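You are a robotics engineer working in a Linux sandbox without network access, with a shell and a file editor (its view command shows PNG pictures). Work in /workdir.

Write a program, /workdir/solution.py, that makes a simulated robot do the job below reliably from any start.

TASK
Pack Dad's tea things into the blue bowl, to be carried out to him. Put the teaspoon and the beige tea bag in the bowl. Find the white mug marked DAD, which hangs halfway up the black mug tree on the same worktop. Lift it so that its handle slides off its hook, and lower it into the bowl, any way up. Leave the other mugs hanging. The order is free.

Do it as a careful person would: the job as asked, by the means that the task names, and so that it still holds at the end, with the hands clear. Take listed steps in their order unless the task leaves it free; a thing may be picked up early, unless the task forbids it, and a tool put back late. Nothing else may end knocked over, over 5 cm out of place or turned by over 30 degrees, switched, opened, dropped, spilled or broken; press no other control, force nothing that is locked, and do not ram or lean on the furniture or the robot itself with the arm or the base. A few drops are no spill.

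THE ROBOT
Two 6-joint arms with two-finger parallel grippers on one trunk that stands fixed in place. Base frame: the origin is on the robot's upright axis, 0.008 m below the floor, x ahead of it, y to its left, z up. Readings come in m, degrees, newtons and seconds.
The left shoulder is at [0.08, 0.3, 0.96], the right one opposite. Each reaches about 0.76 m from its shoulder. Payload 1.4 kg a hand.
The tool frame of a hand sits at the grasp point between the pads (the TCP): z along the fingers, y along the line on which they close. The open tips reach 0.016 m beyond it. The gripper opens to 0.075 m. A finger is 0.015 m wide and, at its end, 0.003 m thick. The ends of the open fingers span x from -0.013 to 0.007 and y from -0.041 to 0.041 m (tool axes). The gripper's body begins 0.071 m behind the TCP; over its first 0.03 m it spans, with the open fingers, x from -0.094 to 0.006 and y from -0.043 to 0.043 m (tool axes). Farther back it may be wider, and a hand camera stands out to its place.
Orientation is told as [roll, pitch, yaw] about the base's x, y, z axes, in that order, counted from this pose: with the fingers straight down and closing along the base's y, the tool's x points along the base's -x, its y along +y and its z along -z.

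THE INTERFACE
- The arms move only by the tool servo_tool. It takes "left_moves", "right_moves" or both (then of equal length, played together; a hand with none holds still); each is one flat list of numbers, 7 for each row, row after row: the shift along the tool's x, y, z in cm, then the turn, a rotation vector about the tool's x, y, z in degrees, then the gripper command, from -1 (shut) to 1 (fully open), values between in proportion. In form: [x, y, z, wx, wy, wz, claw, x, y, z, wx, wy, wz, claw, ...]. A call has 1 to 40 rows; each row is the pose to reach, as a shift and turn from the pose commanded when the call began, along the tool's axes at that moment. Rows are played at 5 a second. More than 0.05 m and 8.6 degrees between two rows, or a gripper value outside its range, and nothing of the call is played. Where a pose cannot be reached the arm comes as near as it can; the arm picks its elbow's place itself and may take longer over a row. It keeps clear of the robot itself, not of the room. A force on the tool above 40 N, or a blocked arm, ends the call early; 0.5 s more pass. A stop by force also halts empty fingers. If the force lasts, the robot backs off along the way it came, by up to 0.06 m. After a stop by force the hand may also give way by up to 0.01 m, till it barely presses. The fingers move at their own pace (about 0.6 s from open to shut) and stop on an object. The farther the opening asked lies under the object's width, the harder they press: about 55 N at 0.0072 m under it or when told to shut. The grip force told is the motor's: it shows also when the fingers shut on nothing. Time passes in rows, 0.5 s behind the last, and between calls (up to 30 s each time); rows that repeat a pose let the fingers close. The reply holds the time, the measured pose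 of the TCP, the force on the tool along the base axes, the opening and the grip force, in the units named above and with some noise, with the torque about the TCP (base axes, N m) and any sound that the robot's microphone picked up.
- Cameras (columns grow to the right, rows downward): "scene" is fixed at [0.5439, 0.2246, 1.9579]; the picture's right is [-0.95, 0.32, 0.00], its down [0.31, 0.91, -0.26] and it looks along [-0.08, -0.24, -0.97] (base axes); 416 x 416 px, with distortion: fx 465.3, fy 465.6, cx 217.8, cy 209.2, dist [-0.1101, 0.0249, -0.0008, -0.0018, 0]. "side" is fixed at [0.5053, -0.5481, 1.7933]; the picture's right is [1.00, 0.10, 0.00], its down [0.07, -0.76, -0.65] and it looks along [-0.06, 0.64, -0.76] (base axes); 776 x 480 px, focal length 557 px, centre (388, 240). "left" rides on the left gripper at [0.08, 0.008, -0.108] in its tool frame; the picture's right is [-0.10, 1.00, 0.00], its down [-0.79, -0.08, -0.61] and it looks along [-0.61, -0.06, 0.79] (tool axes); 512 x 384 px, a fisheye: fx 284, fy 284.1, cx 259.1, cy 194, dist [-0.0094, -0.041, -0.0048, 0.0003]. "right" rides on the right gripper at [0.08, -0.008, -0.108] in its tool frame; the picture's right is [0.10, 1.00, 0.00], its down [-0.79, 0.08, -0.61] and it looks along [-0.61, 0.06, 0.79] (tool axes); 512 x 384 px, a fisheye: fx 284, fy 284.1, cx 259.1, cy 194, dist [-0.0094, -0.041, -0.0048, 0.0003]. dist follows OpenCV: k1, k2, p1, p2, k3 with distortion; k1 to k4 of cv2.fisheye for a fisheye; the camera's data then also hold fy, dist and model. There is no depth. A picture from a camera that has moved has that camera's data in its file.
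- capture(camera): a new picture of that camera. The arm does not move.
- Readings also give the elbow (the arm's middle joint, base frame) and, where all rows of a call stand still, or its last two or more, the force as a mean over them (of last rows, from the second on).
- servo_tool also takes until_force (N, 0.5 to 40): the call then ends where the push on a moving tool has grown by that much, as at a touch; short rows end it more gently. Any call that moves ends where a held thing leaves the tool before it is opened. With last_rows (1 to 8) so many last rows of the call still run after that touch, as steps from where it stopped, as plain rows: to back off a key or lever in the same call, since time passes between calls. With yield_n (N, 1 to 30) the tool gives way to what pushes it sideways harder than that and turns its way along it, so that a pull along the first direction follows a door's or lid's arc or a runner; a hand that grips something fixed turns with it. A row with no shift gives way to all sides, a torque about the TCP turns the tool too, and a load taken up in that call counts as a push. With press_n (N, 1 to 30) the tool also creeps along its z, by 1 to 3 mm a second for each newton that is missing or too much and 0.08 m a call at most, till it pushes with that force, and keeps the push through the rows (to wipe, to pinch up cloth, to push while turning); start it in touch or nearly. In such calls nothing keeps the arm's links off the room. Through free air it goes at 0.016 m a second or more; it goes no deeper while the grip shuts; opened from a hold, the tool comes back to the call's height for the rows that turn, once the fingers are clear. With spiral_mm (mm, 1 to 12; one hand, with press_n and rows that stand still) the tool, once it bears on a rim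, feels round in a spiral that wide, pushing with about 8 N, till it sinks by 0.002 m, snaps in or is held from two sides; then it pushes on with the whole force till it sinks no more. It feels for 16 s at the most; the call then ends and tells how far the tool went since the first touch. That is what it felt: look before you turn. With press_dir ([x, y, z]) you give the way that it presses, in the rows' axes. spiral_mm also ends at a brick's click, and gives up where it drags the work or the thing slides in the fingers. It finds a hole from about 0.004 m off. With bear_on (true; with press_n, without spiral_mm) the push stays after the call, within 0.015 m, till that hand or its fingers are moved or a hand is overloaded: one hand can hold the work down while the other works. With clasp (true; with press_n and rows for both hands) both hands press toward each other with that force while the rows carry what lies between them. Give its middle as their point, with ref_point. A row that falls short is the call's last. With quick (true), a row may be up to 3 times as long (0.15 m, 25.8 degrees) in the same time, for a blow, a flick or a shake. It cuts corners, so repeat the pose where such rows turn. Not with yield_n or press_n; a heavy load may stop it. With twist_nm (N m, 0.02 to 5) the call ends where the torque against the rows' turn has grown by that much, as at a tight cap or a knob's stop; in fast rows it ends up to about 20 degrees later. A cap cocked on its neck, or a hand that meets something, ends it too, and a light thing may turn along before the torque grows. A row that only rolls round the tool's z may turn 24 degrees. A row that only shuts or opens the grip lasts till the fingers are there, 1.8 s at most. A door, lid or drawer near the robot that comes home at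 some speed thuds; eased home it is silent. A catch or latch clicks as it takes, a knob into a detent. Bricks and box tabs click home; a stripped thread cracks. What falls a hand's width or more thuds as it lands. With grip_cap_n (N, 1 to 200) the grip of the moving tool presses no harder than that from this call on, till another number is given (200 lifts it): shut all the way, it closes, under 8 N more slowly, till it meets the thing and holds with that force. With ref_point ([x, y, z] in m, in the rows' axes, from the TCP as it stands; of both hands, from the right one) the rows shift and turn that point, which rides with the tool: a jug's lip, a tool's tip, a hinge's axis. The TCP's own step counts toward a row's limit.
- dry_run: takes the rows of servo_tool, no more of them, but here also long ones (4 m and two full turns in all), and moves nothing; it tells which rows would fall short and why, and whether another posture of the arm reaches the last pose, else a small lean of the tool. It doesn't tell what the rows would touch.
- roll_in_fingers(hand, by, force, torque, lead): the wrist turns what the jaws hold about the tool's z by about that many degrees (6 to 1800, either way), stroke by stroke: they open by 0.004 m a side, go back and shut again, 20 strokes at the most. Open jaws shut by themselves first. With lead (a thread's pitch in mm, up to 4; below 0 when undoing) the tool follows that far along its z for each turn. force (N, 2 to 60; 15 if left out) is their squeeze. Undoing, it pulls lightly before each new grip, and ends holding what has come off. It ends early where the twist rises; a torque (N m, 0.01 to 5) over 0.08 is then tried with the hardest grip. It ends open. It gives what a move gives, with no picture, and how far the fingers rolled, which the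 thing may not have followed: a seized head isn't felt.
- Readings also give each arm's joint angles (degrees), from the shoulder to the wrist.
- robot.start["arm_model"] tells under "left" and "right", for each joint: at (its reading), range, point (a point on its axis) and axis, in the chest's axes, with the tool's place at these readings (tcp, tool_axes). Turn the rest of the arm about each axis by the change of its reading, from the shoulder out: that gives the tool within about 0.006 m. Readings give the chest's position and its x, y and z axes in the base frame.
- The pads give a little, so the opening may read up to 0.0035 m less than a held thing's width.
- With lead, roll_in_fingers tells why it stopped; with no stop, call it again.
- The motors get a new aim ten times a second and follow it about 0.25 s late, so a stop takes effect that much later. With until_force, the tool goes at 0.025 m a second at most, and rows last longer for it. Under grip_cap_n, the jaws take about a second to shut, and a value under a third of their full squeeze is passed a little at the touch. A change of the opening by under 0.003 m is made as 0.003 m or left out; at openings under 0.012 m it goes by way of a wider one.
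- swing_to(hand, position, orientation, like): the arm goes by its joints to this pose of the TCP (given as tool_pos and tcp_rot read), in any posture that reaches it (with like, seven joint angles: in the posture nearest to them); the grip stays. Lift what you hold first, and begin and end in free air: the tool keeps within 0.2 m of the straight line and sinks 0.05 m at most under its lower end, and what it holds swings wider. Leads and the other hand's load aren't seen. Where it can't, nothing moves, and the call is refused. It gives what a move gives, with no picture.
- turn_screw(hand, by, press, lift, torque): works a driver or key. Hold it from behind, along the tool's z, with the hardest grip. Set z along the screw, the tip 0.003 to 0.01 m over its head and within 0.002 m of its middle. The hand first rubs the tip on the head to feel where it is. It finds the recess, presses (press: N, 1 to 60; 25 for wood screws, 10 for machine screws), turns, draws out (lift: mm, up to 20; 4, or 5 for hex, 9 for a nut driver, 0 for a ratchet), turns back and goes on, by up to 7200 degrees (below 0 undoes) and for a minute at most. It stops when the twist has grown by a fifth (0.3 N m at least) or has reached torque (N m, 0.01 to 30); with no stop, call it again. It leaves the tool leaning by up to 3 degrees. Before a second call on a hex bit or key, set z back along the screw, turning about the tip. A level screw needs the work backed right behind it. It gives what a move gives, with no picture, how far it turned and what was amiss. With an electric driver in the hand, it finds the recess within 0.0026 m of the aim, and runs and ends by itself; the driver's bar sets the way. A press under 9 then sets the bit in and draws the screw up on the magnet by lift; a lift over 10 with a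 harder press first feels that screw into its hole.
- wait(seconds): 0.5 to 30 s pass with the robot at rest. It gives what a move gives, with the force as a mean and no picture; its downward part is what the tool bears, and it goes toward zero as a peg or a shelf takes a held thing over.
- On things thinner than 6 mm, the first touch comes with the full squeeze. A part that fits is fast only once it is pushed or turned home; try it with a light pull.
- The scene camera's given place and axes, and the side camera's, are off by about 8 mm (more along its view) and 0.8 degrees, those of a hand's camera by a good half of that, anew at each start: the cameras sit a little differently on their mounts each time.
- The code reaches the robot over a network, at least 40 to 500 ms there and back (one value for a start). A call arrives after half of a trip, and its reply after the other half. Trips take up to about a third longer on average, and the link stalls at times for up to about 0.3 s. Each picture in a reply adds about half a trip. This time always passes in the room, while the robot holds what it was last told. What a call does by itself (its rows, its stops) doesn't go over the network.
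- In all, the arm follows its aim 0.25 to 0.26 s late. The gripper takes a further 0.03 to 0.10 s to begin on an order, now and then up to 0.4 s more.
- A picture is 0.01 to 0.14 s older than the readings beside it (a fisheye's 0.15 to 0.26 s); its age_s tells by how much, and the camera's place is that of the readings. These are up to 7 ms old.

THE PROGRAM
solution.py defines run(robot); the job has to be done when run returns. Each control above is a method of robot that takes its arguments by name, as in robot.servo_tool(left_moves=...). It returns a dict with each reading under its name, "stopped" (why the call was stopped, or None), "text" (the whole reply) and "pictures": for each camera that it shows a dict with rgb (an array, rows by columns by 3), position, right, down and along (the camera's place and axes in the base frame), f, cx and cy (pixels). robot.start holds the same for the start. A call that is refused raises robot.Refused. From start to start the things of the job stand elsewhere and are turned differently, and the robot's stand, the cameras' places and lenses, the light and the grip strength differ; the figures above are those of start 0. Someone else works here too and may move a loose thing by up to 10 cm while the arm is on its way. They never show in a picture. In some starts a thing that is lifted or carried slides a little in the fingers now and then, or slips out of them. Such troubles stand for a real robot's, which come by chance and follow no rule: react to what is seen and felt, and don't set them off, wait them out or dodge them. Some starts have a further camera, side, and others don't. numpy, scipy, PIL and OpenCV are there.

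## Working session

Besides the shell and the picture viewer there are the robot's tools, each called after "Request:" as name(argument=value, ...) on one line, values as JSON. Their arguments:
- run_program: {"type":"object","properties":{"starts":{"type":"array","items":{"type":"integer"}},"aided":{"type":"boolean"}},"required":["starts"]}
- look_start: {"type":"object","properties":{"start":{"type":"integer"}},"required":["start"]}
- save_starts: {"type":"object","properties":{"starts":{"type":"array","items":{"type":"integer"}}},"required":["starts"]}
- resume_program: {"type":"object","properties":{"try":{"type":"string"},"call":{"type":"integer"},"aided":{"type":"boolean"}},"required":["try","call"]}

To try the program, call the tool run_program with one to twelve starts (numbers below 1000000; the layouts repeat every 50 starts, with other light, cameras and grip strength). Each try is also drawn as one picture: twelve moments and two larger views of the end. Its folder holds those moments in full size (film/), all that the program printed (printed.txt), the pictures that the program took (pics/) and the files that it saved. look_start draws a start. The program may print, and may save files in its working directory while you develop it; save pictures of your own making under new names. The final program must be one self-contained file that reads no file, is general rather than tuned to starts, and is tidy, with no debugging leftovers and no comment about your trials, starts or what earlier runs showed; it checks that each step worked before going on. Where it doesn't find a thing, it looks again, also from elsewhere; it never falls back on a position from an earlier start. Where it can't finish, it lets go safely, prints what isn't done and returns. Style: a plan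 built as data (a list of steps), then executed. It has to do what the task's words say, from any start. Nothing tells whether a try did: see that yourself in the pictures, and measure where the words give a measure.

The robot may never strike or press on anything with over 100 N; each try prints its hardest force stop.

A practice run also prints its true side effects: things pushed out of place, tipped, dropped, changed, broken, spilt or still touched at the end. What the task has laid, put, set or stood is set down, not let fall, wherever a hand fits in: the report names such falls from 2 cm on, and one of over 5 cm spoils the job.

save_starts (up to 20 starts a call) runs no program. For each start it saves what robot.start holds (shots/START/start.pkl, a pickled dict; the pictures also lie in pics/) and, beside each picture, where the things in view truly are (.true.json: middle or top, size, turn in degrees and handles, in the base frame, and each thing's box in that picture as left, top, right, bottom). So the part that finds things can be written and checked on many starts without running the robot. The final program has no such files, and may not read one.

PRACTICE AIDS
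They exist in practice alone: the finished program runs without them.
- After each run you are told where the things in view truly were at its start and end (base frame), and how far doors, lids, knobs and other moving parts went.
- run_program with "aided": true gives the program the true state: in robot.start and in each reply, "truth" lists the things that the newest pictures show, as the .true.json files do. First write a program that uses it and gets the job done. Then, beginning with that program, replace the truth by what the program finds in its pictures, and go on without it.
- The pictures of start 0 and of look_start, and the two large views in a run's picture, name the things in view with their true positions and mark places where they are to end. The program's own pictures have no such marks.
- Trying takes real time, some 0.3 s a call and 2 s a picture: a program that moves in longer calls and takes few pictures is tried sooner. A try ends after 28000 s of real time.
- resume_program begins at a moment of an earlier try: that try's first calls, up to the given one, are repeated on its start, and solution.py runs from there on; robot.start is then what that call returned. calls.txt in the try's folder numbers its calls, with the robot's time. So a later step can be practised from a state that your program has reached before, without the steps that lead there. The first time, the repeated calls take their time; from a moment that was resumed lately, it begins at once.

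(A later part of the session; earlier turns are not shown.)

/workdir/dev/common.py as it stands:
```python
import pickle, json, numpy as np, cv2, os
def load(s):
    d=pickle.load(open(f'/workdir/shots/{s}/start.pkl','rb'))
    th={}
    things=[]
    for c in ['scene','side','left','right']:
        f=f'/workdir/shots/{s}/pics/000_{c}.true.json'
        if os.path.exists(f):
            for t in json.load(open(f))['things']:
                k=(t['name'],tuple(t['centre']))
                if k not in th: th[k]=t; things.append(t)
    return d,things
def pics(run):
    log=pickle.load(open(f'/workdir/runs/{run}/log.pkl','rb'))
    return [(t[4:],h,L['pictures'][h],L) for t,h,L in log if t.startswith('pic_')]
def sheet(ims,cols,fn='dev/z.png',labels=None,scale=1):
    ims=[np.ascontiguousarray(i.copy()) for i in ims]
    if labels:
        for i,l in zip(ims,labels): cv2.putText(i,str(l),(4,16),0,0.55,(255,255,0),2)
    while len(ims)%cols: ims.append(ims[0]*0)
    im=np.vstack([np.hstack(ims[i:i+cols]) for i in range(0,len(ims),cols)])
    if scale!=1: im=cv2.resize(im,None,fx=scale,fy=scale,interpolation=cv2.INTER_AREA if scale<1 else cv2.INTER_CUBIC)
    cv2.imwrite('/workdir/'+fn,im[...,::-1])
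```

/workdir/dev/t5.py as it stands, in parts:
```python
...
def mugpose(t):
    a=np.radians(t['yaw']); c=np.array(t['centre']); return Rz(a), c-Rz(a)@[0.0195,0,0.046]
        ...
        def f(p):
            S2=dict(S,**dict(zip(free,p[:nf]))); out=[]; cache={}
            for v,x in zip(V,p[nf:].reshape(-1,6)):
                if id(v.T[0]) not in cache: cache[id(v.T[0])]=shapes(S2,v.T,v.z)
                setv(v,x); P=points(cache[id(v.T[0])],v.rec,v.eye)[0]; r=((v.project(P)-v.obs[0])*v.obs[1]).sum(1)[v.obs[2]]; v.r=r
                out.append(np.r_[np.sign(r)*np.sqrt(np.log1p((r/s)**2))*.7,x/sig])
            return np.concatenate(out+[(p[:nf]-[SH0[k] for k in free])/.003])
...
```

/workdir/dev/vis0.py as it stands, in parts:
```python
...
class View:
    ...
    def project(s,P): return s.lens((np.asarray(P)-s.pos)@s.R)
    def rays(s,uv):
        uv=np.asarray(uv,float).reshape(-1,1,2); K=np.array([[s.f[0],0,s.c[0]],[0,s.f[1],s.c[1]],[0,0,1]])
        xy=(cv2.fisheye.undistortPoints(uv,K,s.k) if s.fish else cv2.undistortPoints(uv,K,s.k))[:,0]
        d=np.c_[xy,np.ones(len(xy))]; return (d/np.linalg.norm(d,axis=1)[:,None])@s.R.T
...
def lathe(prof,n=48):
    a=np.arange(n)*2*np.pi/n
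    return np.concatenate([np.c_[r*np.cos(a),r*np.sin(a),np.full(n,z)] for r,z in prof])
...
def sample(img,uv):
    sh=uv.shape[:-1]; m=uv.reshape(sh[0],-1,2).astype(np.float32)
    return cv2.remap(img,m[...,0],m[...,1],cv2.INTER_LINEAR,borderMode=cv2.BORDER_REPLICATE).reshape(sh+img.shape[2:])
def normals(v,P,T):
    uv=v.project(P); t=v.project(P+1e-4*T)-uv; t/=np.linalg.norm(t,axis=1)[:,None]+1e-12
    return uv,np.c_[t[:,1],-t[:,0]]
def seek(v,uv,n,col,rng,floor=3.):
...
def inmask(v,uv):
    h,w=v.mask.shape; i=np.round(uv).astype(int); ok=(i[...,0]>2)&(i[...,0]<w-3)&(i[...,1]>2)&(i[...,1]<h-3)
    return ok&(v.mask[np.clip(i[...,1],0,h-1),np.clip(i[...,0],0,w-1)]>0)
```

```bash
cd /workdir; ls dev runs; sed -i "s#'dev/all.pkl'#'/workdir/dev/all.pkl'#; s#^  adjust(ALL,S,\[k for k in S.*#  pass#" dev/t6.py; sed -i "s#S=dict(SH0,mr=.*#S=dict(SH0,mr=.0405,mr2=.038,mh=.0916,hr=.005,h0=.017,h1=.016,h2r=.0675,h2=.021,h3r=.0715,h4r=.0715,h4=.053,h5r=.0685,h5=.0615,h6r=.06,h6=.0685,h7=.073,b0=.042,b1=.057,b2=.066,b3=.071,b4=.0755,bi=.072,biz=.06,t=.027,th=.006,sa=.0205,sb=.013,sw=.0058,sw2=.0034,sz=.007,sz2=.001,sl=.065,sl2=.0645)#" dev/t6.py; cd dev; time python3 t6.py > t6.out 2>&1; ls -la all.pkl
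```

```text
dev:
base.py
common.py
ex1.py
ex2.py
scene0.png
scene1.png
side0.png
t1.py
t2.py
t3.py
t4.py
t5.py
t6.py
vis0.py
z.png
z2.png

runs:
003_start38
005_start0
006_start0
007_start1
007_start15
007_start20
007_start8
-rw-r--r-- 1 agent agent 331407663 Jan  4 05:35 all.pkl
real	1m9.956s
user	1m39.200s
sys	0m1.172s
```

```bash
cd /workdir/dev; cat > t7.py <<'E'
from t5 import *
ALL,S=pickle.load(open('all.pkl','rb'))
def room(T):
    d=[t for t in T if t['name']=='microwave door'][0]; b=[t for t in T if t['name']=='microwave start button'][0]
    v=np.array(b['centre'][:2])-d['pivot'][:2]; a=np.arctan2(v[1],v[0])-np.arctan2(-.444,-.005)-np.radians(-.3)
    return np.array(d['pivot'][:2]),a
ims=[]
for k in range(4):
    V=ALL[26*k:26*k+26]; o,a=room(V[0].T); z=V[0].z
    print(k,np.degrees(a),[t['yaw'] for t in V[0].T if t['name']=='mug tree'])
    X,Y=np.meshgrid(np.arange(-.25,.25,.001),np.arange(-.5,.45,.001),indexing='ij')
    P=np.stack([X,Y,0*X],-1)@Rz(a).T+[*o,z]; st=[]
    for v in V:
        uv=v.project(P); im=sample(v.img,uv); im/=np.percentile(v.img,90); im[~inmask(v,uv)]=np.nan; st.append(im)
    im=np.nan_to_num(np.nanmedian(st,0)); im=(np.clip(im,0,1)**.5*255).astype('uint8')
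    for x in range(0,500,50): im[x,::6]=(0,255,0)
    for y in range(0,950,50): im[::6,y]=(0,255,0)
    ims.append(im)
sheet(ims,2)
E
python3 t7.py 2>&1 | grep -v -i warn
```

```text
0 5.215012802799872 [-86.0]
1 -1.1232789519398743 [-92.0]
2 -2.9289648044430168 [-94.0]
3 -4.623863355712899 [-95.0]
```

View /workdir/dev/z.png

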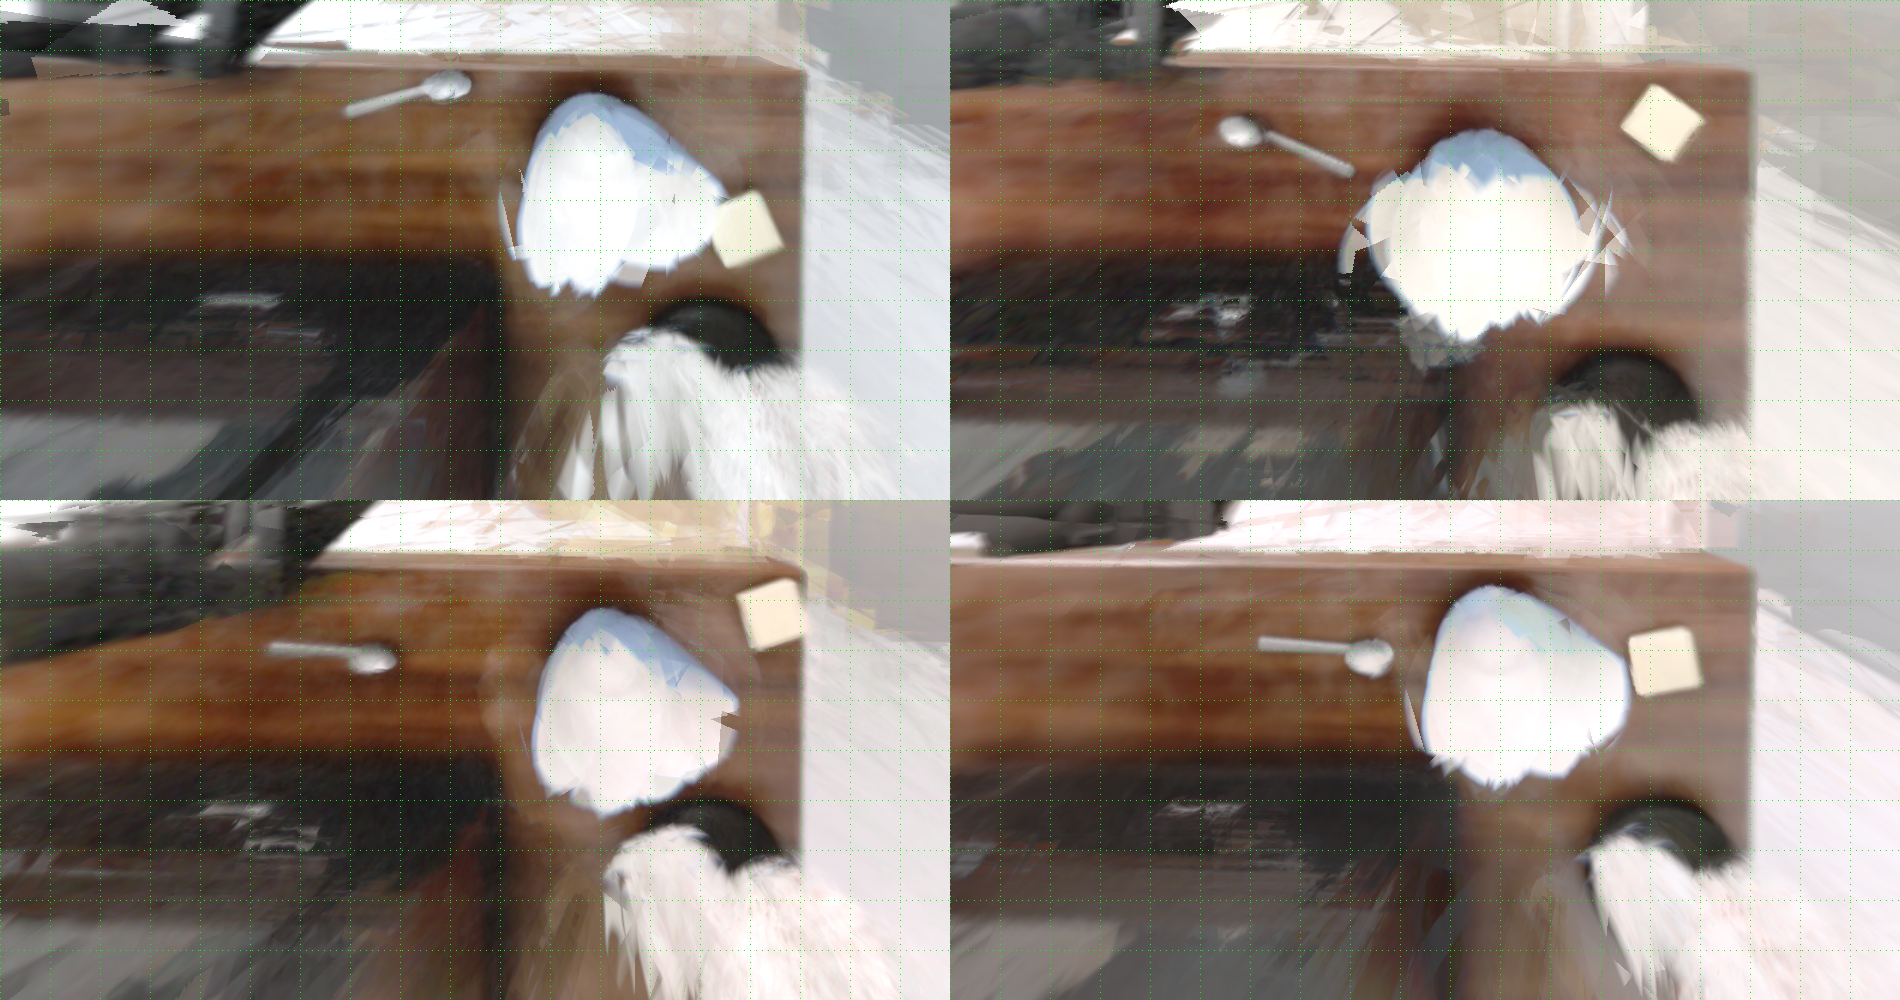

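```bash
cd /workdir/dev; cat > t8.py <<'E'
from t5 import *
ALL,S=pickle.load(open('all.pkl','rb'))
def room(T):
    d=[t for t in T if t['name']=='microwave door'][0]; a=np.radians([t['yaw'] for t in T if t['name']=='mug tree'][0]+90.6)
    return np.array(d['pivot'][:2]),a
# worktop edges: x of the silhouette against the slope of the ray
for nm,pts,tan,ax in(('front',np.c_[np.full(20,-.18),np.linspace(-.2,.28,20),np.zeros(20)],[0,1,0],0),('left',np.c_[np.linspace(-.17,.03,20),np.full(20,.303),np.zeros(20)],[1,0,0],1)):
    rows=[]
    for v in ALL:
        o,a=room(v.T); W=lambda P:P@Rz(a).T+[*o,v.z]; eye=(v.pos-[*o,v.z])@Rz(a)
        out=(eye[0]<-.18) if ax==0 else eye[1]>.303
        P=pts-[0,0,.03*out]; uv,n=normals(v,W(P),np.tile(Rz(a)@tan,(20,1))); 
        e=v.project(W(P+np.array([[-1e-3,0,0],[0,1e-3,0]][ax])))-uv; n*=np.sign((e*n).sum(1))[:,None]
        d,g=seek(v,uv,n,[0,-.5,-.5],12,15); ok=inmask(v,uv)&(g>0)
        if ok.sum()<8: continue
        r=v.rays((uv+d[:,None]*n)[ok])@Rz(a); sl=r[:,ax]/-r[:,2]; rows.append((np.median(sl),np.median(eye[ax]+sl*eye[2])))
    rows=np.array(sorted(rows)); print(nm,[(round(float(np.median(c[:,0])),2),round(float(np.median(c[:,1])),4)) for c in np.array_split(rows,10)])
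# bowl floor ring
best=[]
for r in np.arange(.026,.042,.001):
    for z in np.arange(.002,.016,.001):
        sc=0
        for v in ALL[::2]:
            b=[t for t in v.T if t['name']=='cereal bowl'][0]; c=np.array([*b['centre'][:2],v.z]); f=lambda rr:lathe([(rr,z)],32)+c
            P=f(r); q=P+(v.pos-P)*((v.z+.06-P[:,2])/(v.pos[2]-P[:,2]))[:,None]; ok=(np.linalg.norm((q-c)[:,:2],axis=1)<.064)&inmask(v,v.project(P))
            I=[sample(v.img,v.project(f(rr))[None])[0].mean(1) for rr in(r-.002,r,r+.002)]; sc+=np.clip(I[0]+I[2]-2*I[1],-15,15)[ok].sum()
        best.append((sc,r,z))
print(np.array(sorted(best)[-3:]))
# unrolled mugs
ims=[]
for v in ALL:
    for t in v.T:
        if t['name']!='mug' or abs(t['centre'][2]-v.z-.19)>.01 or t['yaw']<100: continue
        R,p=mugpose(t); e=(v.pos-p)@R; az=np.degrees(np.arctan2(e[1],e[0]))
        A,Z=np.meshgrid(np.radians(np.arange(200,-20,-.75)),np.arange(0,.092,.0005)); P=np.stack([.0393*np.cos(A),.0393*np.sin(A),Z],-1)@R.T+p; uv=v.project(P)
        if az>55 and inmask(v,uv)[90,140] and len(ims)<10: ims.append(sample(v.rgb,uv)); print(round(az),np.linalg.norm(e).round(2),end='; ')
sheet(ims,5)
E
python3 t8.py
```

```text
front [(-0.01, -0.1821), (0.1, -0.1842), (0.17, -0.1891), (0.22, -0.1911), (0.28, -0.1931), (0.36, -0.1968), (0.44, -0.1988), (0.6, -0.2057), (0.68, -0.2099), (0.88, -0.2146)]
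left [(0.19, 0.3065), (0.37, 0.3055), (0.61, 0.3053), (1.03, 0.3038), (1.43, 0.3024), (1.58, 0.3015), (1.84, 0.3015), (1.96, 0.3018), (2.11, 0.301), (2.38, 0.2999)]
[[1518.033     0.034     0.006 ]
 [1552.3521    0.031     0.009 ]
 [1575.2446    0.035     0.005 ]]
56 0.57; 62 0.53; 58 0.43; 65 0.49; 69 0.49; 60 0.5; 63 0.53; 68 0.58; 60 0.54; 70 0.45; 
```

View /workdir/dev/z.png

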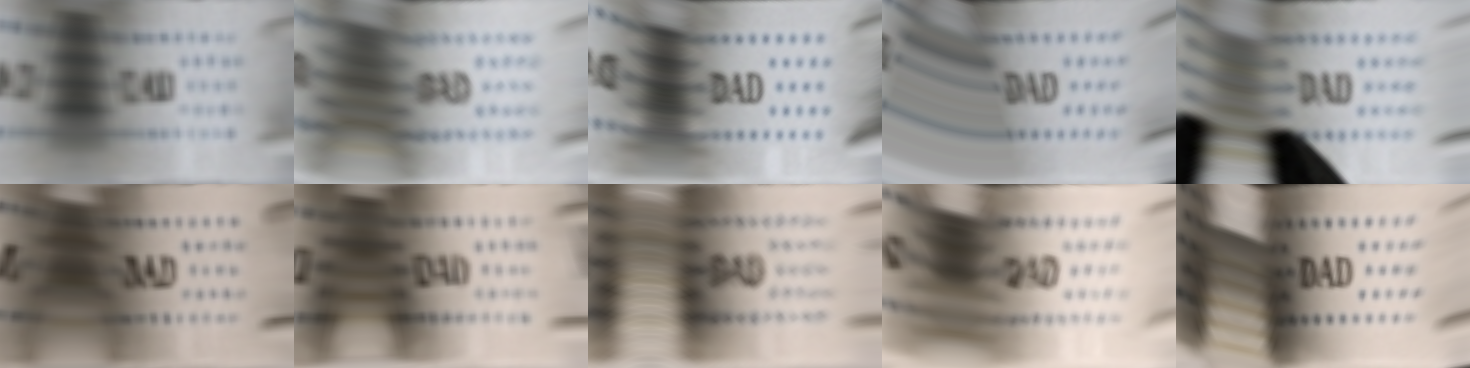

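```bash
cd /workdir; ls; ls dev; cat dev/common.py dev/base.py
```

```text
dev
pics
runs
shots
solution.py
start0
all.pkl
base.py
common.py
ex1.py
ex2.py
scene0.png
scene1.png
side0.png
t1.py
t2.py
t3.py
t4.py
t5.py
t6.out
t6.py
t7.py
t8.py
vis0.py
z.png
z2.png
import pickle, json, numpy as np, cv2, os
def load(s):
    d=pickle.load(open(f'/workdir/shots/{s}/start.pkl','rb'))
    th={}
    things=[]
    for c in ['scene','side','left','right']:
        f=f'/workdir/shots/{s}/pics/000_{c}.true.json'
        if os.path.exists(f):
            for t in json.load(open(f))['things']:
                k=(t['name'],tuple(t['centre']))
                if k not in th: th[k]=t; things.append(t)
    return d,things
def pics(run):
    log=pickle.load(open(f'/workdir/runs/{run}/log.pkl','rb'))
    return [(t[4:],h,L['pictures'][h],L) for t,h,L in log if t.startswith('pic_')]
def sheet(ims,cols,fn='dev/z.png',labels=None,scale=1):
    ims=[np.ascontiguousarray(i.copy()) for i in ims]
    if labels:
        for i,l in zip(ims,labels): cv2.putText(i,str(l),(4,16),0,0.55,(255,255,0),2)
    while len(ims)%cols: ims.append(ims[0]*0)
    im=np.vstack([np.hstack(ims[i:i+cols]) for i in range(0,len(ims),cols)])
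    if scale!=1: im=cv2.resize(im,None,fx=scale,fy=scale,interpolation=cv2.INTER_AREA if scale<1 else cv2.INTER_CUBIC)
    cv2.imwrite('/workdir/'+fn,im[...,::-1])
import numpy as np, cv2, json, pickle
from scipy.spatial.transform import Rotation as Rot
DOWN=np.diag([-1.,1.,-1.])
def rpy(a): return Rot.from_euler('xyz',a,degrees=True).as_matrix()@DOWN
def to_rpy(R): return Rot.from_matrix(R@DOWN).as_euler('xyz',degrees=True)
def rv(v): return cv2.Rodrigues(np.asarray(v,float))[0]
def vr(R): return Rot.from_matrix(R).as_rotvec()
def unit(v): v=np.asarray(v,float); return v/np.linalg.norm(v)
class Kin:
    def __init__(s,start,h):
        m=start['arm_model'][h]; k=[0,1,3,4,5,6]
        c=np.array(start['chest position'])
        s.at=np.radians(np.array(m['at'])[k]); s.rng=np.radians(np.array(m['range'])[k])
        s.pt=np.array(m['point'])[k]+c; s.ax=np.array([unit(a) for a in np.array(m['axis'])[k]])
        s.p0=np.array(m['tcp'])+c; s.R0=rpy(start[h+'_tcp_rot'])
    def fk(s,q):
        R=np.eye(3); t=np.zeros(3); P=[];A=[]
        for i in range(6):
            P.append(R@s.pt[i]+t); A.append(R@s.ax[i])
            r=rv(s.ax[i]*(q[i]-s.at[i])); t=t+R@(s.pt[i]-r@s.pt[i]); R=R@r
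        return R@s.p0+t,R@s.R0,np.array(P),np.array(A)
    def ik(s,p,R,q=None,margin=0.05):
        q=(s.at if q is None else q).copy()
        for it in range(60):
            x,X,P,A=s.fk(q)
            e=np.r_[p-x,0.2*vr(R@X.T)]
            if np.linalg.norm(e)<2e-4: return q
            J=np.vstack([np.cross(A,x-P).T,0.2*A.T])
            dq=J.T@np.linalg.solve(J@J.T+1e-4*np.eye(6),e)
            dq*=min(1,0.4/np.abs(dq).max())
            q=np.clip(q+dq,s.rng[:,0]+margin,s.rng[:,1]-margin)
        return None
def aim(az,tilt,roll=0):
    "fingers lean out by tilt towards azimuth az"
    return Rot.from_euler('ZY',[az,-tilt],degrees=True).as_matrix()@DOWN@rv([0,0,np.radians(roll)])
class Arm:
    def __init__(s,robot,h,log):
        s.r=robot;s.h=h;s.log=log;s.last=robot.start;s.claw=1.;s.k=Kin(robot.start,h)
    def pose(s): return np.array(s.last[s.h+'_tool_pos']),rpy(s.last[s.h+'_tcp_rot'])
    def move(s,p=None,R=None,claw=None,step=0.03,turn=7,hold=1,tag='',**kw):
        p0,R0=s.pose(); p=p0 if p is None else np.array(p,float); R=R0 if R is None else R
        if claw is not None: s.claw=claw
        d=R0.T@(p-p0); w=np.degrees(vr(R0.T@R))
        n=int(max(1,np.ceil(np.linalg.norm(d)/step),np.ceil(np.linalg.norm(w)/turn)))
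        rows=[]
        for i in list(range(1,n+1))+[n]*hold: rows+=list(d*100*i/n)+list(w*i/n)+[s.claw]
        s.last=s.r.servo_tool(**{s.h+'_moves':[float(x) for x in rows]},**kw)
        s.note(tag,p,R); return s.last
    def note(s,tag,p=None,R=None):
        L=s.last;h=s.h;p1,R1=s.pose()
        if 0: print(tag,h,'t',L['time_s'],'pos',p1,'err',None if p is None else np.round((p1-p)*1000,1),None if R is None else np.round(np.degrees(vr(R1@R.T)),1),'F',L[h+'_wrist_force'],'w',L[h+'_width'],'g',L[h+'_gripper_force'],L['stopped'],list(L.get('pictures',{})))
        s.log.append((tag,h,L))
    def snap(s,tag='',cam=None):
        c=s.r.capture(camera=cam or s.h); s.log.append(('pic_'+tag,cam or s.h,dict(c,reading=s.last))); return c
```

```bash
cd /workdir; cat dev/vis0.py dev/t5.py
```

```text
import numpy as np, cv2
from base import *
class View:
    def __init__(s,pic):
        s.rgb=pic['rgb']; s.img=cv2.GaussianBlur(s.rgb.astype(np.float32),(0,0),0.7)
        s.pos=np.array(pic['position'],float)
        U,_,V=np.linalg.svd(np.array([pic['right'],pic['down'],pic['along']],float).T); s.R=U@V
        s.pos0,s.R0=s.pos.copy(),s.R.copy()
        s.f=np.array([pic['f'],pic.get('fy',pic['f'])]); s.c=np.array([pic['cx'],pic['cy']])
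        s.k=np.array(pic.get('dist',np.zeros(5)),float); s.fish=pic.get('model')=='fisheye'
        s.mask=np.ones(s.rgb.shape[:2],np.uint8)
    def lens(s,C):
        x,y,z=C[...,0],C[...,1],C[...,2]; k=s.k
        if s.fish:
            r=np.hypot(x,y)+1e-12; t=np.minimum(np.arctan2(r,z),1.3); t2=t*t
            g=t*(1+t2*(k[0]+t2*(k[1]+t2*(k[2]+t2*k[3]))))/r; u,v=x*g,y*g
        else:
            z=np.maximum(z,1e-3); x,y=np.clip(x/z,-1.2,1.2),np.clip(y/z,-1.2,1.2); r2=x*x+y*y; g=1+r2*(k[0]+r2*(k[1]+r2*k[4]))
            u=x*g+2*k[2]*x*y+k[3]*(r2+2*x*x); v=y*g+k[2]*(r2+2*y*y)+2*k[3]*x*y
        return np.stack([u,v],-1)*s.f+s.c
    def project(s,P): return s.lens((np.asarray(P)-s.pos)@s.R)
    def rays(s,uv):
        uv=np.asarray(uv,float).reshape(-1,1,2); K=np.array([[s.f[0],0,s.c[0]],[0,s.f[1],s.c[1]],[0,0,1]])
        xy=(cv2.fisheye.undistortPoints(uv,K,s.k) if s.fish else cv2.undistortPoints(uv,K,s.k))[:,0]
        d=np.c_[xy,np.ones(len(xy))]; return (d/np.linalg.norm(d,axis=1)[:,None])@s.R.T
    def on_plane(s,uv,z):
        d=s.rays(uv); return s.pos+d*((z-s.pos[2])/d[:,2])[:,None]
def lathe(prof,n=48):
    a=np.arange(n)*2*np.pi/n
    return np.concatenate([np.c_[r*np.cos(a),r*np.sin(a),np.full(n,z)] for r,z in prof])
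def hull(V,eye):
    d=V-eye; w=unit(d.mean(0)); u=unit(np.cross(w,[0.3,0.5,0.81])); v=np.cross(w,u)
    g=np.c_[d@u,d@v]/np.maximum(d@w,1e-3)[:,None]
    return V[cv2.convexHull(g.astype(np.float32)*1000,returnPoints=False)[:,0]]
def resample(L,step):
    L=np.vstack([L,L[:1]]); s=np.r_[0,np.cumsum(np.linalg.norm(np.diff(L,axis=0),axis=1))]
    t=np.arange(0,s[-1],step)
    return np.stack([np.interp(t,s,L[:,i]) for i in range(3)],1)
def Rz(a): return rv([0,0,a])
def sample(img,uv):
    sh=uv.shape[:-1]; m=uv.reshape(sh[0],-1,2).astype(np.float32)
    return cv2.remap(img,m[...,0],m[...,1],cv2.INTER_LINEAR,borderMode=cv2.BORDER_REPLICATE).reshape(sh+img.shape[2:])
def normals(v,P,T):
    uv=v.project(P); t=v.project(P+1e-4*T)-uv; t/=np.linalg.norm(t,axis=1)[:,None]+1e-12
    return uv,np.c_[t[:,1],-t[:,0]]
def seek(v,uv,n,col,rng,floor=3.):
    o=np.arange(-rng-1,rng+1.01,0.5); t=np.c_[-n[:,1],n[:,0]]
    S=sum(sample(v.img,uv[:,None]+o[None,:,None]*n[:,None]+k*t[:,None]) for k in(-1,0,1))/3@np.array(col,float)
    g=S[:,:-2]-S[:,2:]; o=o[1:-1]
    pk=(g[:,1:-1]>=g[:,:-2])&(g[:,1:-1]>g[:,2:])&(g[:,1:-1]>floor)
    sc=np.where(pk,np.sqrt(np.abs(g[:,1:-1]))*np.exp(-0.5*(o[1:-1]/(0.7*rng))**2),0)
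    j=sc.argmax(1)+1; i=np.arange(len(uv)); a,b,c=g[i,j-1],g[i,j],g[i,j+1]
    ok=sc.max(1)>0
    return o[j]+0.25*(a-c)/np.minimum(a-2*b+c,-1e-6)*ok,np.where(ok,b,0)
def tangents(P): 
    T=np.roll(P,-1,0)-np.roll(P,1,0); return T/(np.linalg.norm(T,axis=1)[:,None]+1e-12)
from scipy.optimize import least_squares
FINGER=np.array([[.0067,.0202,-.045],[.0067,.0162,-.035],[.0067,.0095,-.02],[.0067,.0045,0],[.0067,.002,.016],[.002,0,.016],[-.0068,0,.012],[-.0174,0,0],[-.0251,0,-.012],[-.033,0,-.024]])
def finger_model():
    out=[]
    for sg in(1,-1):
        o=np.array([np.r_[FINGER[i]*(1-t)+FINGER[i+1]*t+[0,.0375,0],unit(FINGER[i+1]-FINGER[i])] for i,n in enumerate([4,6,8,7,1,2,5,4,4]) for t in (np.arange(n)+.5)/n])
        o[:,[1,4]]*=sg; o[:,3:]*=-sg; out.append(o)
    return np.vstack(out)
def calib(start,h):
    v=View(start['pictures'][h]); R=rpy(start[h+'_tcp_rot']); p=np.array(start[h+'_tool_pos']); p0=R.T@(v.pos-p); R0=R.T@v.R
    M=finger_model(); x=np.zeros(6); sig=np.r_[[.004]*3,[.006]*3]
    def setv(x): v.pos=p0+x[:3]; v.R=rv(x[3:])@R0
    for rng in [16,10,6,3,2]:
        setv(x); uv,n=normals(v,M[:,:3],M[:,3:]); d,g=seek(v,uv,n,[-1/3]*3,rng,8); q=uv+d[:,None]*n; s=max(.4,rng/4)
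        def f(x): setv(x); r=((v.project(M[:,:3])-q)*n).sum(1)*(g>0); return np.r_[np.sign(r)*np.sqrt(np.log1p((r/s)**2))*.7,x/sig]
        x=least_squares(f,x,x_scale=sig).x
    setv(x); return v.pos,v.R
def hand_mask(v,mount,w):
    m=np.zeros(v.rgb.shape[:2],np.uint8); cv2.circle(m,(259,194),272,1,-1)
    parts=[np.array([[x,y,z] for x in(-.094,.008) for y in(-.047,.047) for z in(-.06,-.1)])]
    for sg in(1,-1): parts.append(np.array([[.007,0,.016],[-.007,0,.014],[.007,.003,.016],[.007,.024,-.048],[.007,.024,-.07],[.007,0,-.07],[-.06,0,-.06]])*[1,sg,1]+[0,sg*w/2,0])
    for V in parts:
        uv=v.lens((resample(hull(V,mount[0]),.004)-mount[0])@mount[1]); cv2.fillPoly(m,[np.round(uv).astype(np.int32)],0)
    return cv2.erode(m,np.ones((7,7),np.uint8))
def inmask(v,uv):
    h,w=v.mask.shape; i=np.round(uv).astype(int); ok=(i[...,0]>2)&(i[...,0]<w-3)&(i[...,1]>2)&(i[...,1]<h-3)
    return ok&(v.mask[np.clip(i[...,1],0,h-1),np.clip(i[...,0],0,w-1)]>0)
import sys; sys.path.insert(0,'dev')
from common import *; from vis0 import *
from scipy.sparse import lil_matrix
np.set_printoptions(precision=4,suppress=True,linewidth=200)
def mugpose(t):
    a=np.radians(t['yaw']); c=np.array(t['centre']); return Rz(a), c-Rz(a)@[0.0195,0,0.046]
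SH0=dict(mr=.039,mr2=.039,mh=.092,hr=.0055,h0=.013,h1r=.058,h1=.012,h2r=.069,h2=.017,h3r=.0725,h3=.028,h4r=.0725,h4=.05,h5r=.068,h5=.061,h6r=.058,h6=.068,h7=.071,
  b0=.035,b1=.05,b2=.062,b3=.069,b4=.074,bi=.071,biz=.061,bf=.03,bfz=.008,t=.0275,th=.007,sa=.019,sb=.0115,sw=.004,sw2=.004,sz=.003,sz2=.002,sl=.064,sl2=.064)
def silh(V,eye,step=0.004,idx=None):
    d=V-eye; w=unit(d.mean(0)); u=unit(np.cross(w,[0.3,0.5,0.81])); v=np.cross(w,u)
    g=np.c_[d@u,d@v]/np.maximum(d@w,1e-3)[:,None]
    i=cv2.convexHull(g.astype(np.float32)*1000,returnPoints=False)[:,0]; i=np.r_[i,i[0]]
    dd=d[i]/np.linalg.norm(d[i],axis=1)[:,None]
    s=np.r_[0,np.cumsum(np.linalg.norm(np.diff(dd,axis=0),axis=1))]; t=np.arange(0.005,s[-1],0.015); k=np.searchsorted(s,t)-1; f=(t-s[k])/(s[k+1]-s[k])
    return i[k],i[k+1],f
def shapes(S,T,z):
    out=[]; S=type('o',(),S)
    for t in T:
        if t['name']=='mug':
            R,p=mugpose(t); out.append(('mug',lathe([(S.mr,0),(S.mr2,S.mh-.004),(S.mr2-.0012,S.mh-.0012),(S.mr2-.004,S.mh)])@R.T+p,[1/3]*3))
            path=np.array([[.039,0,S.h0],[S.h1r,0,S.h1],[S.h2r,0,S.h2],[S.h3r,0,S.h3],[S.h4r,0,S.h4],[S.h5r,0,S.h5],[S.h6r,0,S.h6],[.039,0,S.h7]])
            out.append(('tube',(path@R.T+p,S.hr),[1/3]*3))
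        c=np.array([*t['centre'][:2],z]); R=Rz(np.radians(t.get('yaw',0)))
        if t['name']=='cereal bowl':
            out.append(('bowl',lathe([(S.b0,0.003),(S.b1,.015),(S.b2,.03),(S.b3,.045),(S.b4,.0595)])+c,[-.5,0,1.]))
            out.append(('rim',lathe([(S.bi,S.biz)])+c,[1,0,0]))
        if t['name']=='tea bag': out.append(('bag',np.array([[x,y,zz] for x,y in [(a*(S.t-e),b*(S.t-f)) for a in(-1,1) for b in(-1,1) for e,f in((0,.002),(.002,0))] for zz in(0.001,S.th)])@R.T+c,[.5,.5,0]))
        if t['name']=='teaspoon':
            out.append(('spoon',(lathe([(1,0)],24)*[S.sa,S.sb,1]+[S.sl-S.sa,0,S.sz])@R.T+c,[0,.5,.5]))
            out.append(('spoon',np.array([[-S.sl2,S.sw,S.sz2],[-S.sl2,-S.sw,S.sz2],[.03,S.sw2,S.sz2],[.03,-S.sw2,S.sz2]])@R.T+c,[0,.5,.5]))
    return out
def recipe(sh,eye):
    r=[]
    for k,V,col in sh:
        if k=='tube':
            i=np.repeat(np.arange(7),[4,2,2,5,2,2,4]); f=np.concatenate([(np.arange(n)+.5)/n for n in [4,2,2,5,2,2,4]]); r.append((i,i+1,f))
        else: r.append(silh(V,eye))
    return r
def points(sh,rec,eye):
    P=[];Tn=[];C=[];K=[]
    for (k,V,col),(a,b,f) in zip(sh,rec):
        if k=='tube': V,rad=V
        p=V[a]*(1-f[:,None])+V[b]*f[:,None]; t=V[b]-V[a]; t/=np.linalg.norm(t,axis=1)[:,None]
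        if k=='tube':
            n=np.cross(t,p-eye); n/=np.linalg.norm(n,axis=1)[:,None]; p=np.vstack([p+rad*n,p-rad*n]); t=np.vstack([t,-t])
        P.append(p);Tn.append(t);C+= [col]*len(p);K+=[k]*len(p)
    return np.vstack(P),np.vstack(Tn),np.array(C,float),np.array(K)
def visible(P,K,eye,T,z):
    d=eye-P; L=np.linalg.norm(d,axis=1); Q=P[:,None]+d[:,None]/L[:,None,None]*np.minimum(np.arange(0.002,0.4,0.004)[None],L[:,None])[...,None]; bad=np.zeros(len(P),bool)
    for t in T:
        if t['name']=='mug':
            R,p=mugpose(t); q=Q-p; bad|=((np.hypot(q[...,0],q[...,1])<.0375)&(q[...,2]>.002)&(q[...,2]<.089)).any(1)
        if t['name']=='cereal bowl':
            q=Q-[*t['centre'][:2],z]; bad|=((np.hypot(q[...,0],q[...,1])<np.interp(q[...,2],[0,.03,.06],[.03,.06,.074]))&(q[...,2]>0)&(q[...,2]<.06)).any(1)&(K!='bowl')&(K!='rim')
    return ~bad
def load_run(run):
    log=pickle.load(open(f'/workdir/runs/{run}/log.pkl','rb')); s=int(run.split('start')[1])
    st=[L for t,h,L in log if t=='start']; st=st[0] if st else load(s)[0]
    mount={h:calib(st,h) for h in('left','right')}; V=[]; T={}
    for n,h,pic,L in pics(run):
        for t in L['truth']: T[(t['name'],tuple(t['centre']) if t['name']=='mug' else 0)]=t
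    for n,h,pic,L in pics(run):
        if h not in mount: continue
        v=View(pic); rd=L['reading']; R=rpy(rd[h+'_tcp_rot']); p=np.array(rd[h+'_tool_pos']); v.tool=(p,R); v.mount=mount[h]; v.n=n; v.h=h; v.q=np.array(rd[h+'_joint angles']); v.F=rd[h+'_wrist_force']
        v.mask=hand_mask(v,v.mount,rd[h+'_width']); v.x=np.zeros(6); v.T=list(T.values()); v.z=[t for t in v.T if t['name']=='cereal bowl'][0]['foot_top_z'][0]; setv(v,v.x); V.append(v)
    return V
def setv(v,x):
    p,R=v.tool; R=rv(x[3:])@R; v.pos=p+x[:3]+R@v.mount[0]; v.R=R@v.mount[1]
def coarse(v,S):
    sh=shapes(S,v.T,v.z); P,Tn,C,K=points(sh,recipe(sh,v.pos),v.pos); ok=visible(P,K,v.pos,v.T,v.z)&(K!='tube')&(K!='bowl'); P,Tn=P[ok],Tn[ok]
    g=cv2.GaussianBlur(np.sqrt(v.img.mean(2)),(0,0),2); G=np.dstack([cv2.Sobel(g,-1,1,0),cv2.Sobel(g,-1,0,1)])/8; best=(-1e9,None)
    for w in np.radians(np.mgrid[-7:7.1:1,-7:7.1:1,-6:6.1:3].reshape(3,-1).T):
        x=np.r_[0,0,0,v.tool[1]@v.mount[1]@w]; setv(v,x); uv,n=normals(v,P,Tn); sc=(np.tanh(-(sample(G,uv[None])[0]*n).sum(1)/.3)*inmask(v,uv)).sum()
        if sc>best[0]: best=(sc,x)
    v.x=best[1]; setv(v,v.x)
def adjust(V,S,free,ranges):
    sig=np.r_[[.008]*3,[.08]*3]; nf=len(free)
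    for rng in ranges:
        for v in V:
            setv(v,v.x); sh=shapes(S,v.T,v.z); v.eye=v.pos.copy(); v.rec=recipe(sh,v.pos); P,Tn,C,K=points(sh,v.rec,v.pos); uv,n=normals(v,P,Tn)
            ok=visible(P,K,v.pos,v.T,v.z)&inmask(v,uv); d=np.zeros(len(P)); g=d.copy()
            for c in np.unique(C,axis=0): i=(C==c).all(1); d[i],g[i]=seek(v,uv[i],n[i],c,rng,4)
            v.obs=(uv+d[:,None]*n,n,ok&(g>0)); v.ok=ok
        s=max(.4,rng/4)
        def f(p):
            S2=dict(S,**dict(zip(free,p[:nf]))); out=[]; cache={}
            for v,x in zip(V,p[nf:].reshape(-1,6)):
                if id(v.T[0]) not in cache: cache[id(v.T[0])]=shapes(S2,v.T,v.z)
                setv(v,x); P=points(cache[id(v.T[0])],v.rec,v.eye)[0]; r=((v.project(P)-v.obs[0])*v.obs[1]).sum(1)[v.obs[2]]; v.r=r
                out.append(np.r_[np.sign(r)*np.sqrt(np.log1p((r/s)**2))*.7,x/sig])
            return np.concatenate(out+[(p[:nf]-[SH0[k] for k in free])/.003])
        m=np.cumsum([0]+[v.obs[2].sum()+6 for v in V]); J=lil_matrix((m[-1]+nf,nf+6*len(V))); 
        if nf: J[:,:nf]=1
        for i in range(len(V)): J[m[i]:m[i+1],nf+6*i:nf+6+6*i]=1
        r=least_squares(f,np.r_[[S[k] for k in free],np.ravel([v.x for v in V])],jac_sparsity=J,x_scale='jac',max_nfev=10); f(r.x)
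        S.update(zip(free,r.x[:nf]))
        for v,x in zip(V,r.x[nf:].reshape(-1,6)): v.x=x; setv(v,x)
def draw(v,S,z=2):
    sh=shapes(S,v.T,v.z); P,Tn,C,K=points(sh,recipe(sh,v.pos),v.pos); uv=v.project(P); ok=visible(P,K,v.pos,v.T,v.z)&inmask(v,uv)
    im=cv2.resize(v.rgb,None,fx=z,fy=z,interpolation=cv2.INTER_CUBIC)
    for q in uv[ok]: cv2.circle(im,tuple(int(round(z*c+(z-1)/2)) for c in q),1,(255,0,0),-1)
    return im
def report(V):
    for v in V: print(f'{v.n:6s}{v.h:6s}',np.round(v.x[:3]*1000,1),'base',np.round(np.degrees(v.x[3:]),1),'tool',np.round(np.degrees(v.tool[1].T@v.x[3:]),1),'n',(abs(v.r)<1).sum(),v.ok.sum(),'q',v.q[[0,1,3,4,5,6]].round())
if __name__=='__main__':
    V=[v for v in load_run('006_start0') if v.n not in('shut','roll','rollopen','roll2open')]; S=dict(SH0)
    for v in V: coarse(v,S)
    adjust(V,S,[],[6,4,3]); adjust(V,S,[k for k in S if k not in('bf','bfz')],[3,3,2,2]); print({k:round(float(x),4) for k,x in S.items()}); report(V)
    sheet([draw(v,S)[:560] for v in V if v.n in('d2','f','l','n')],2)
```

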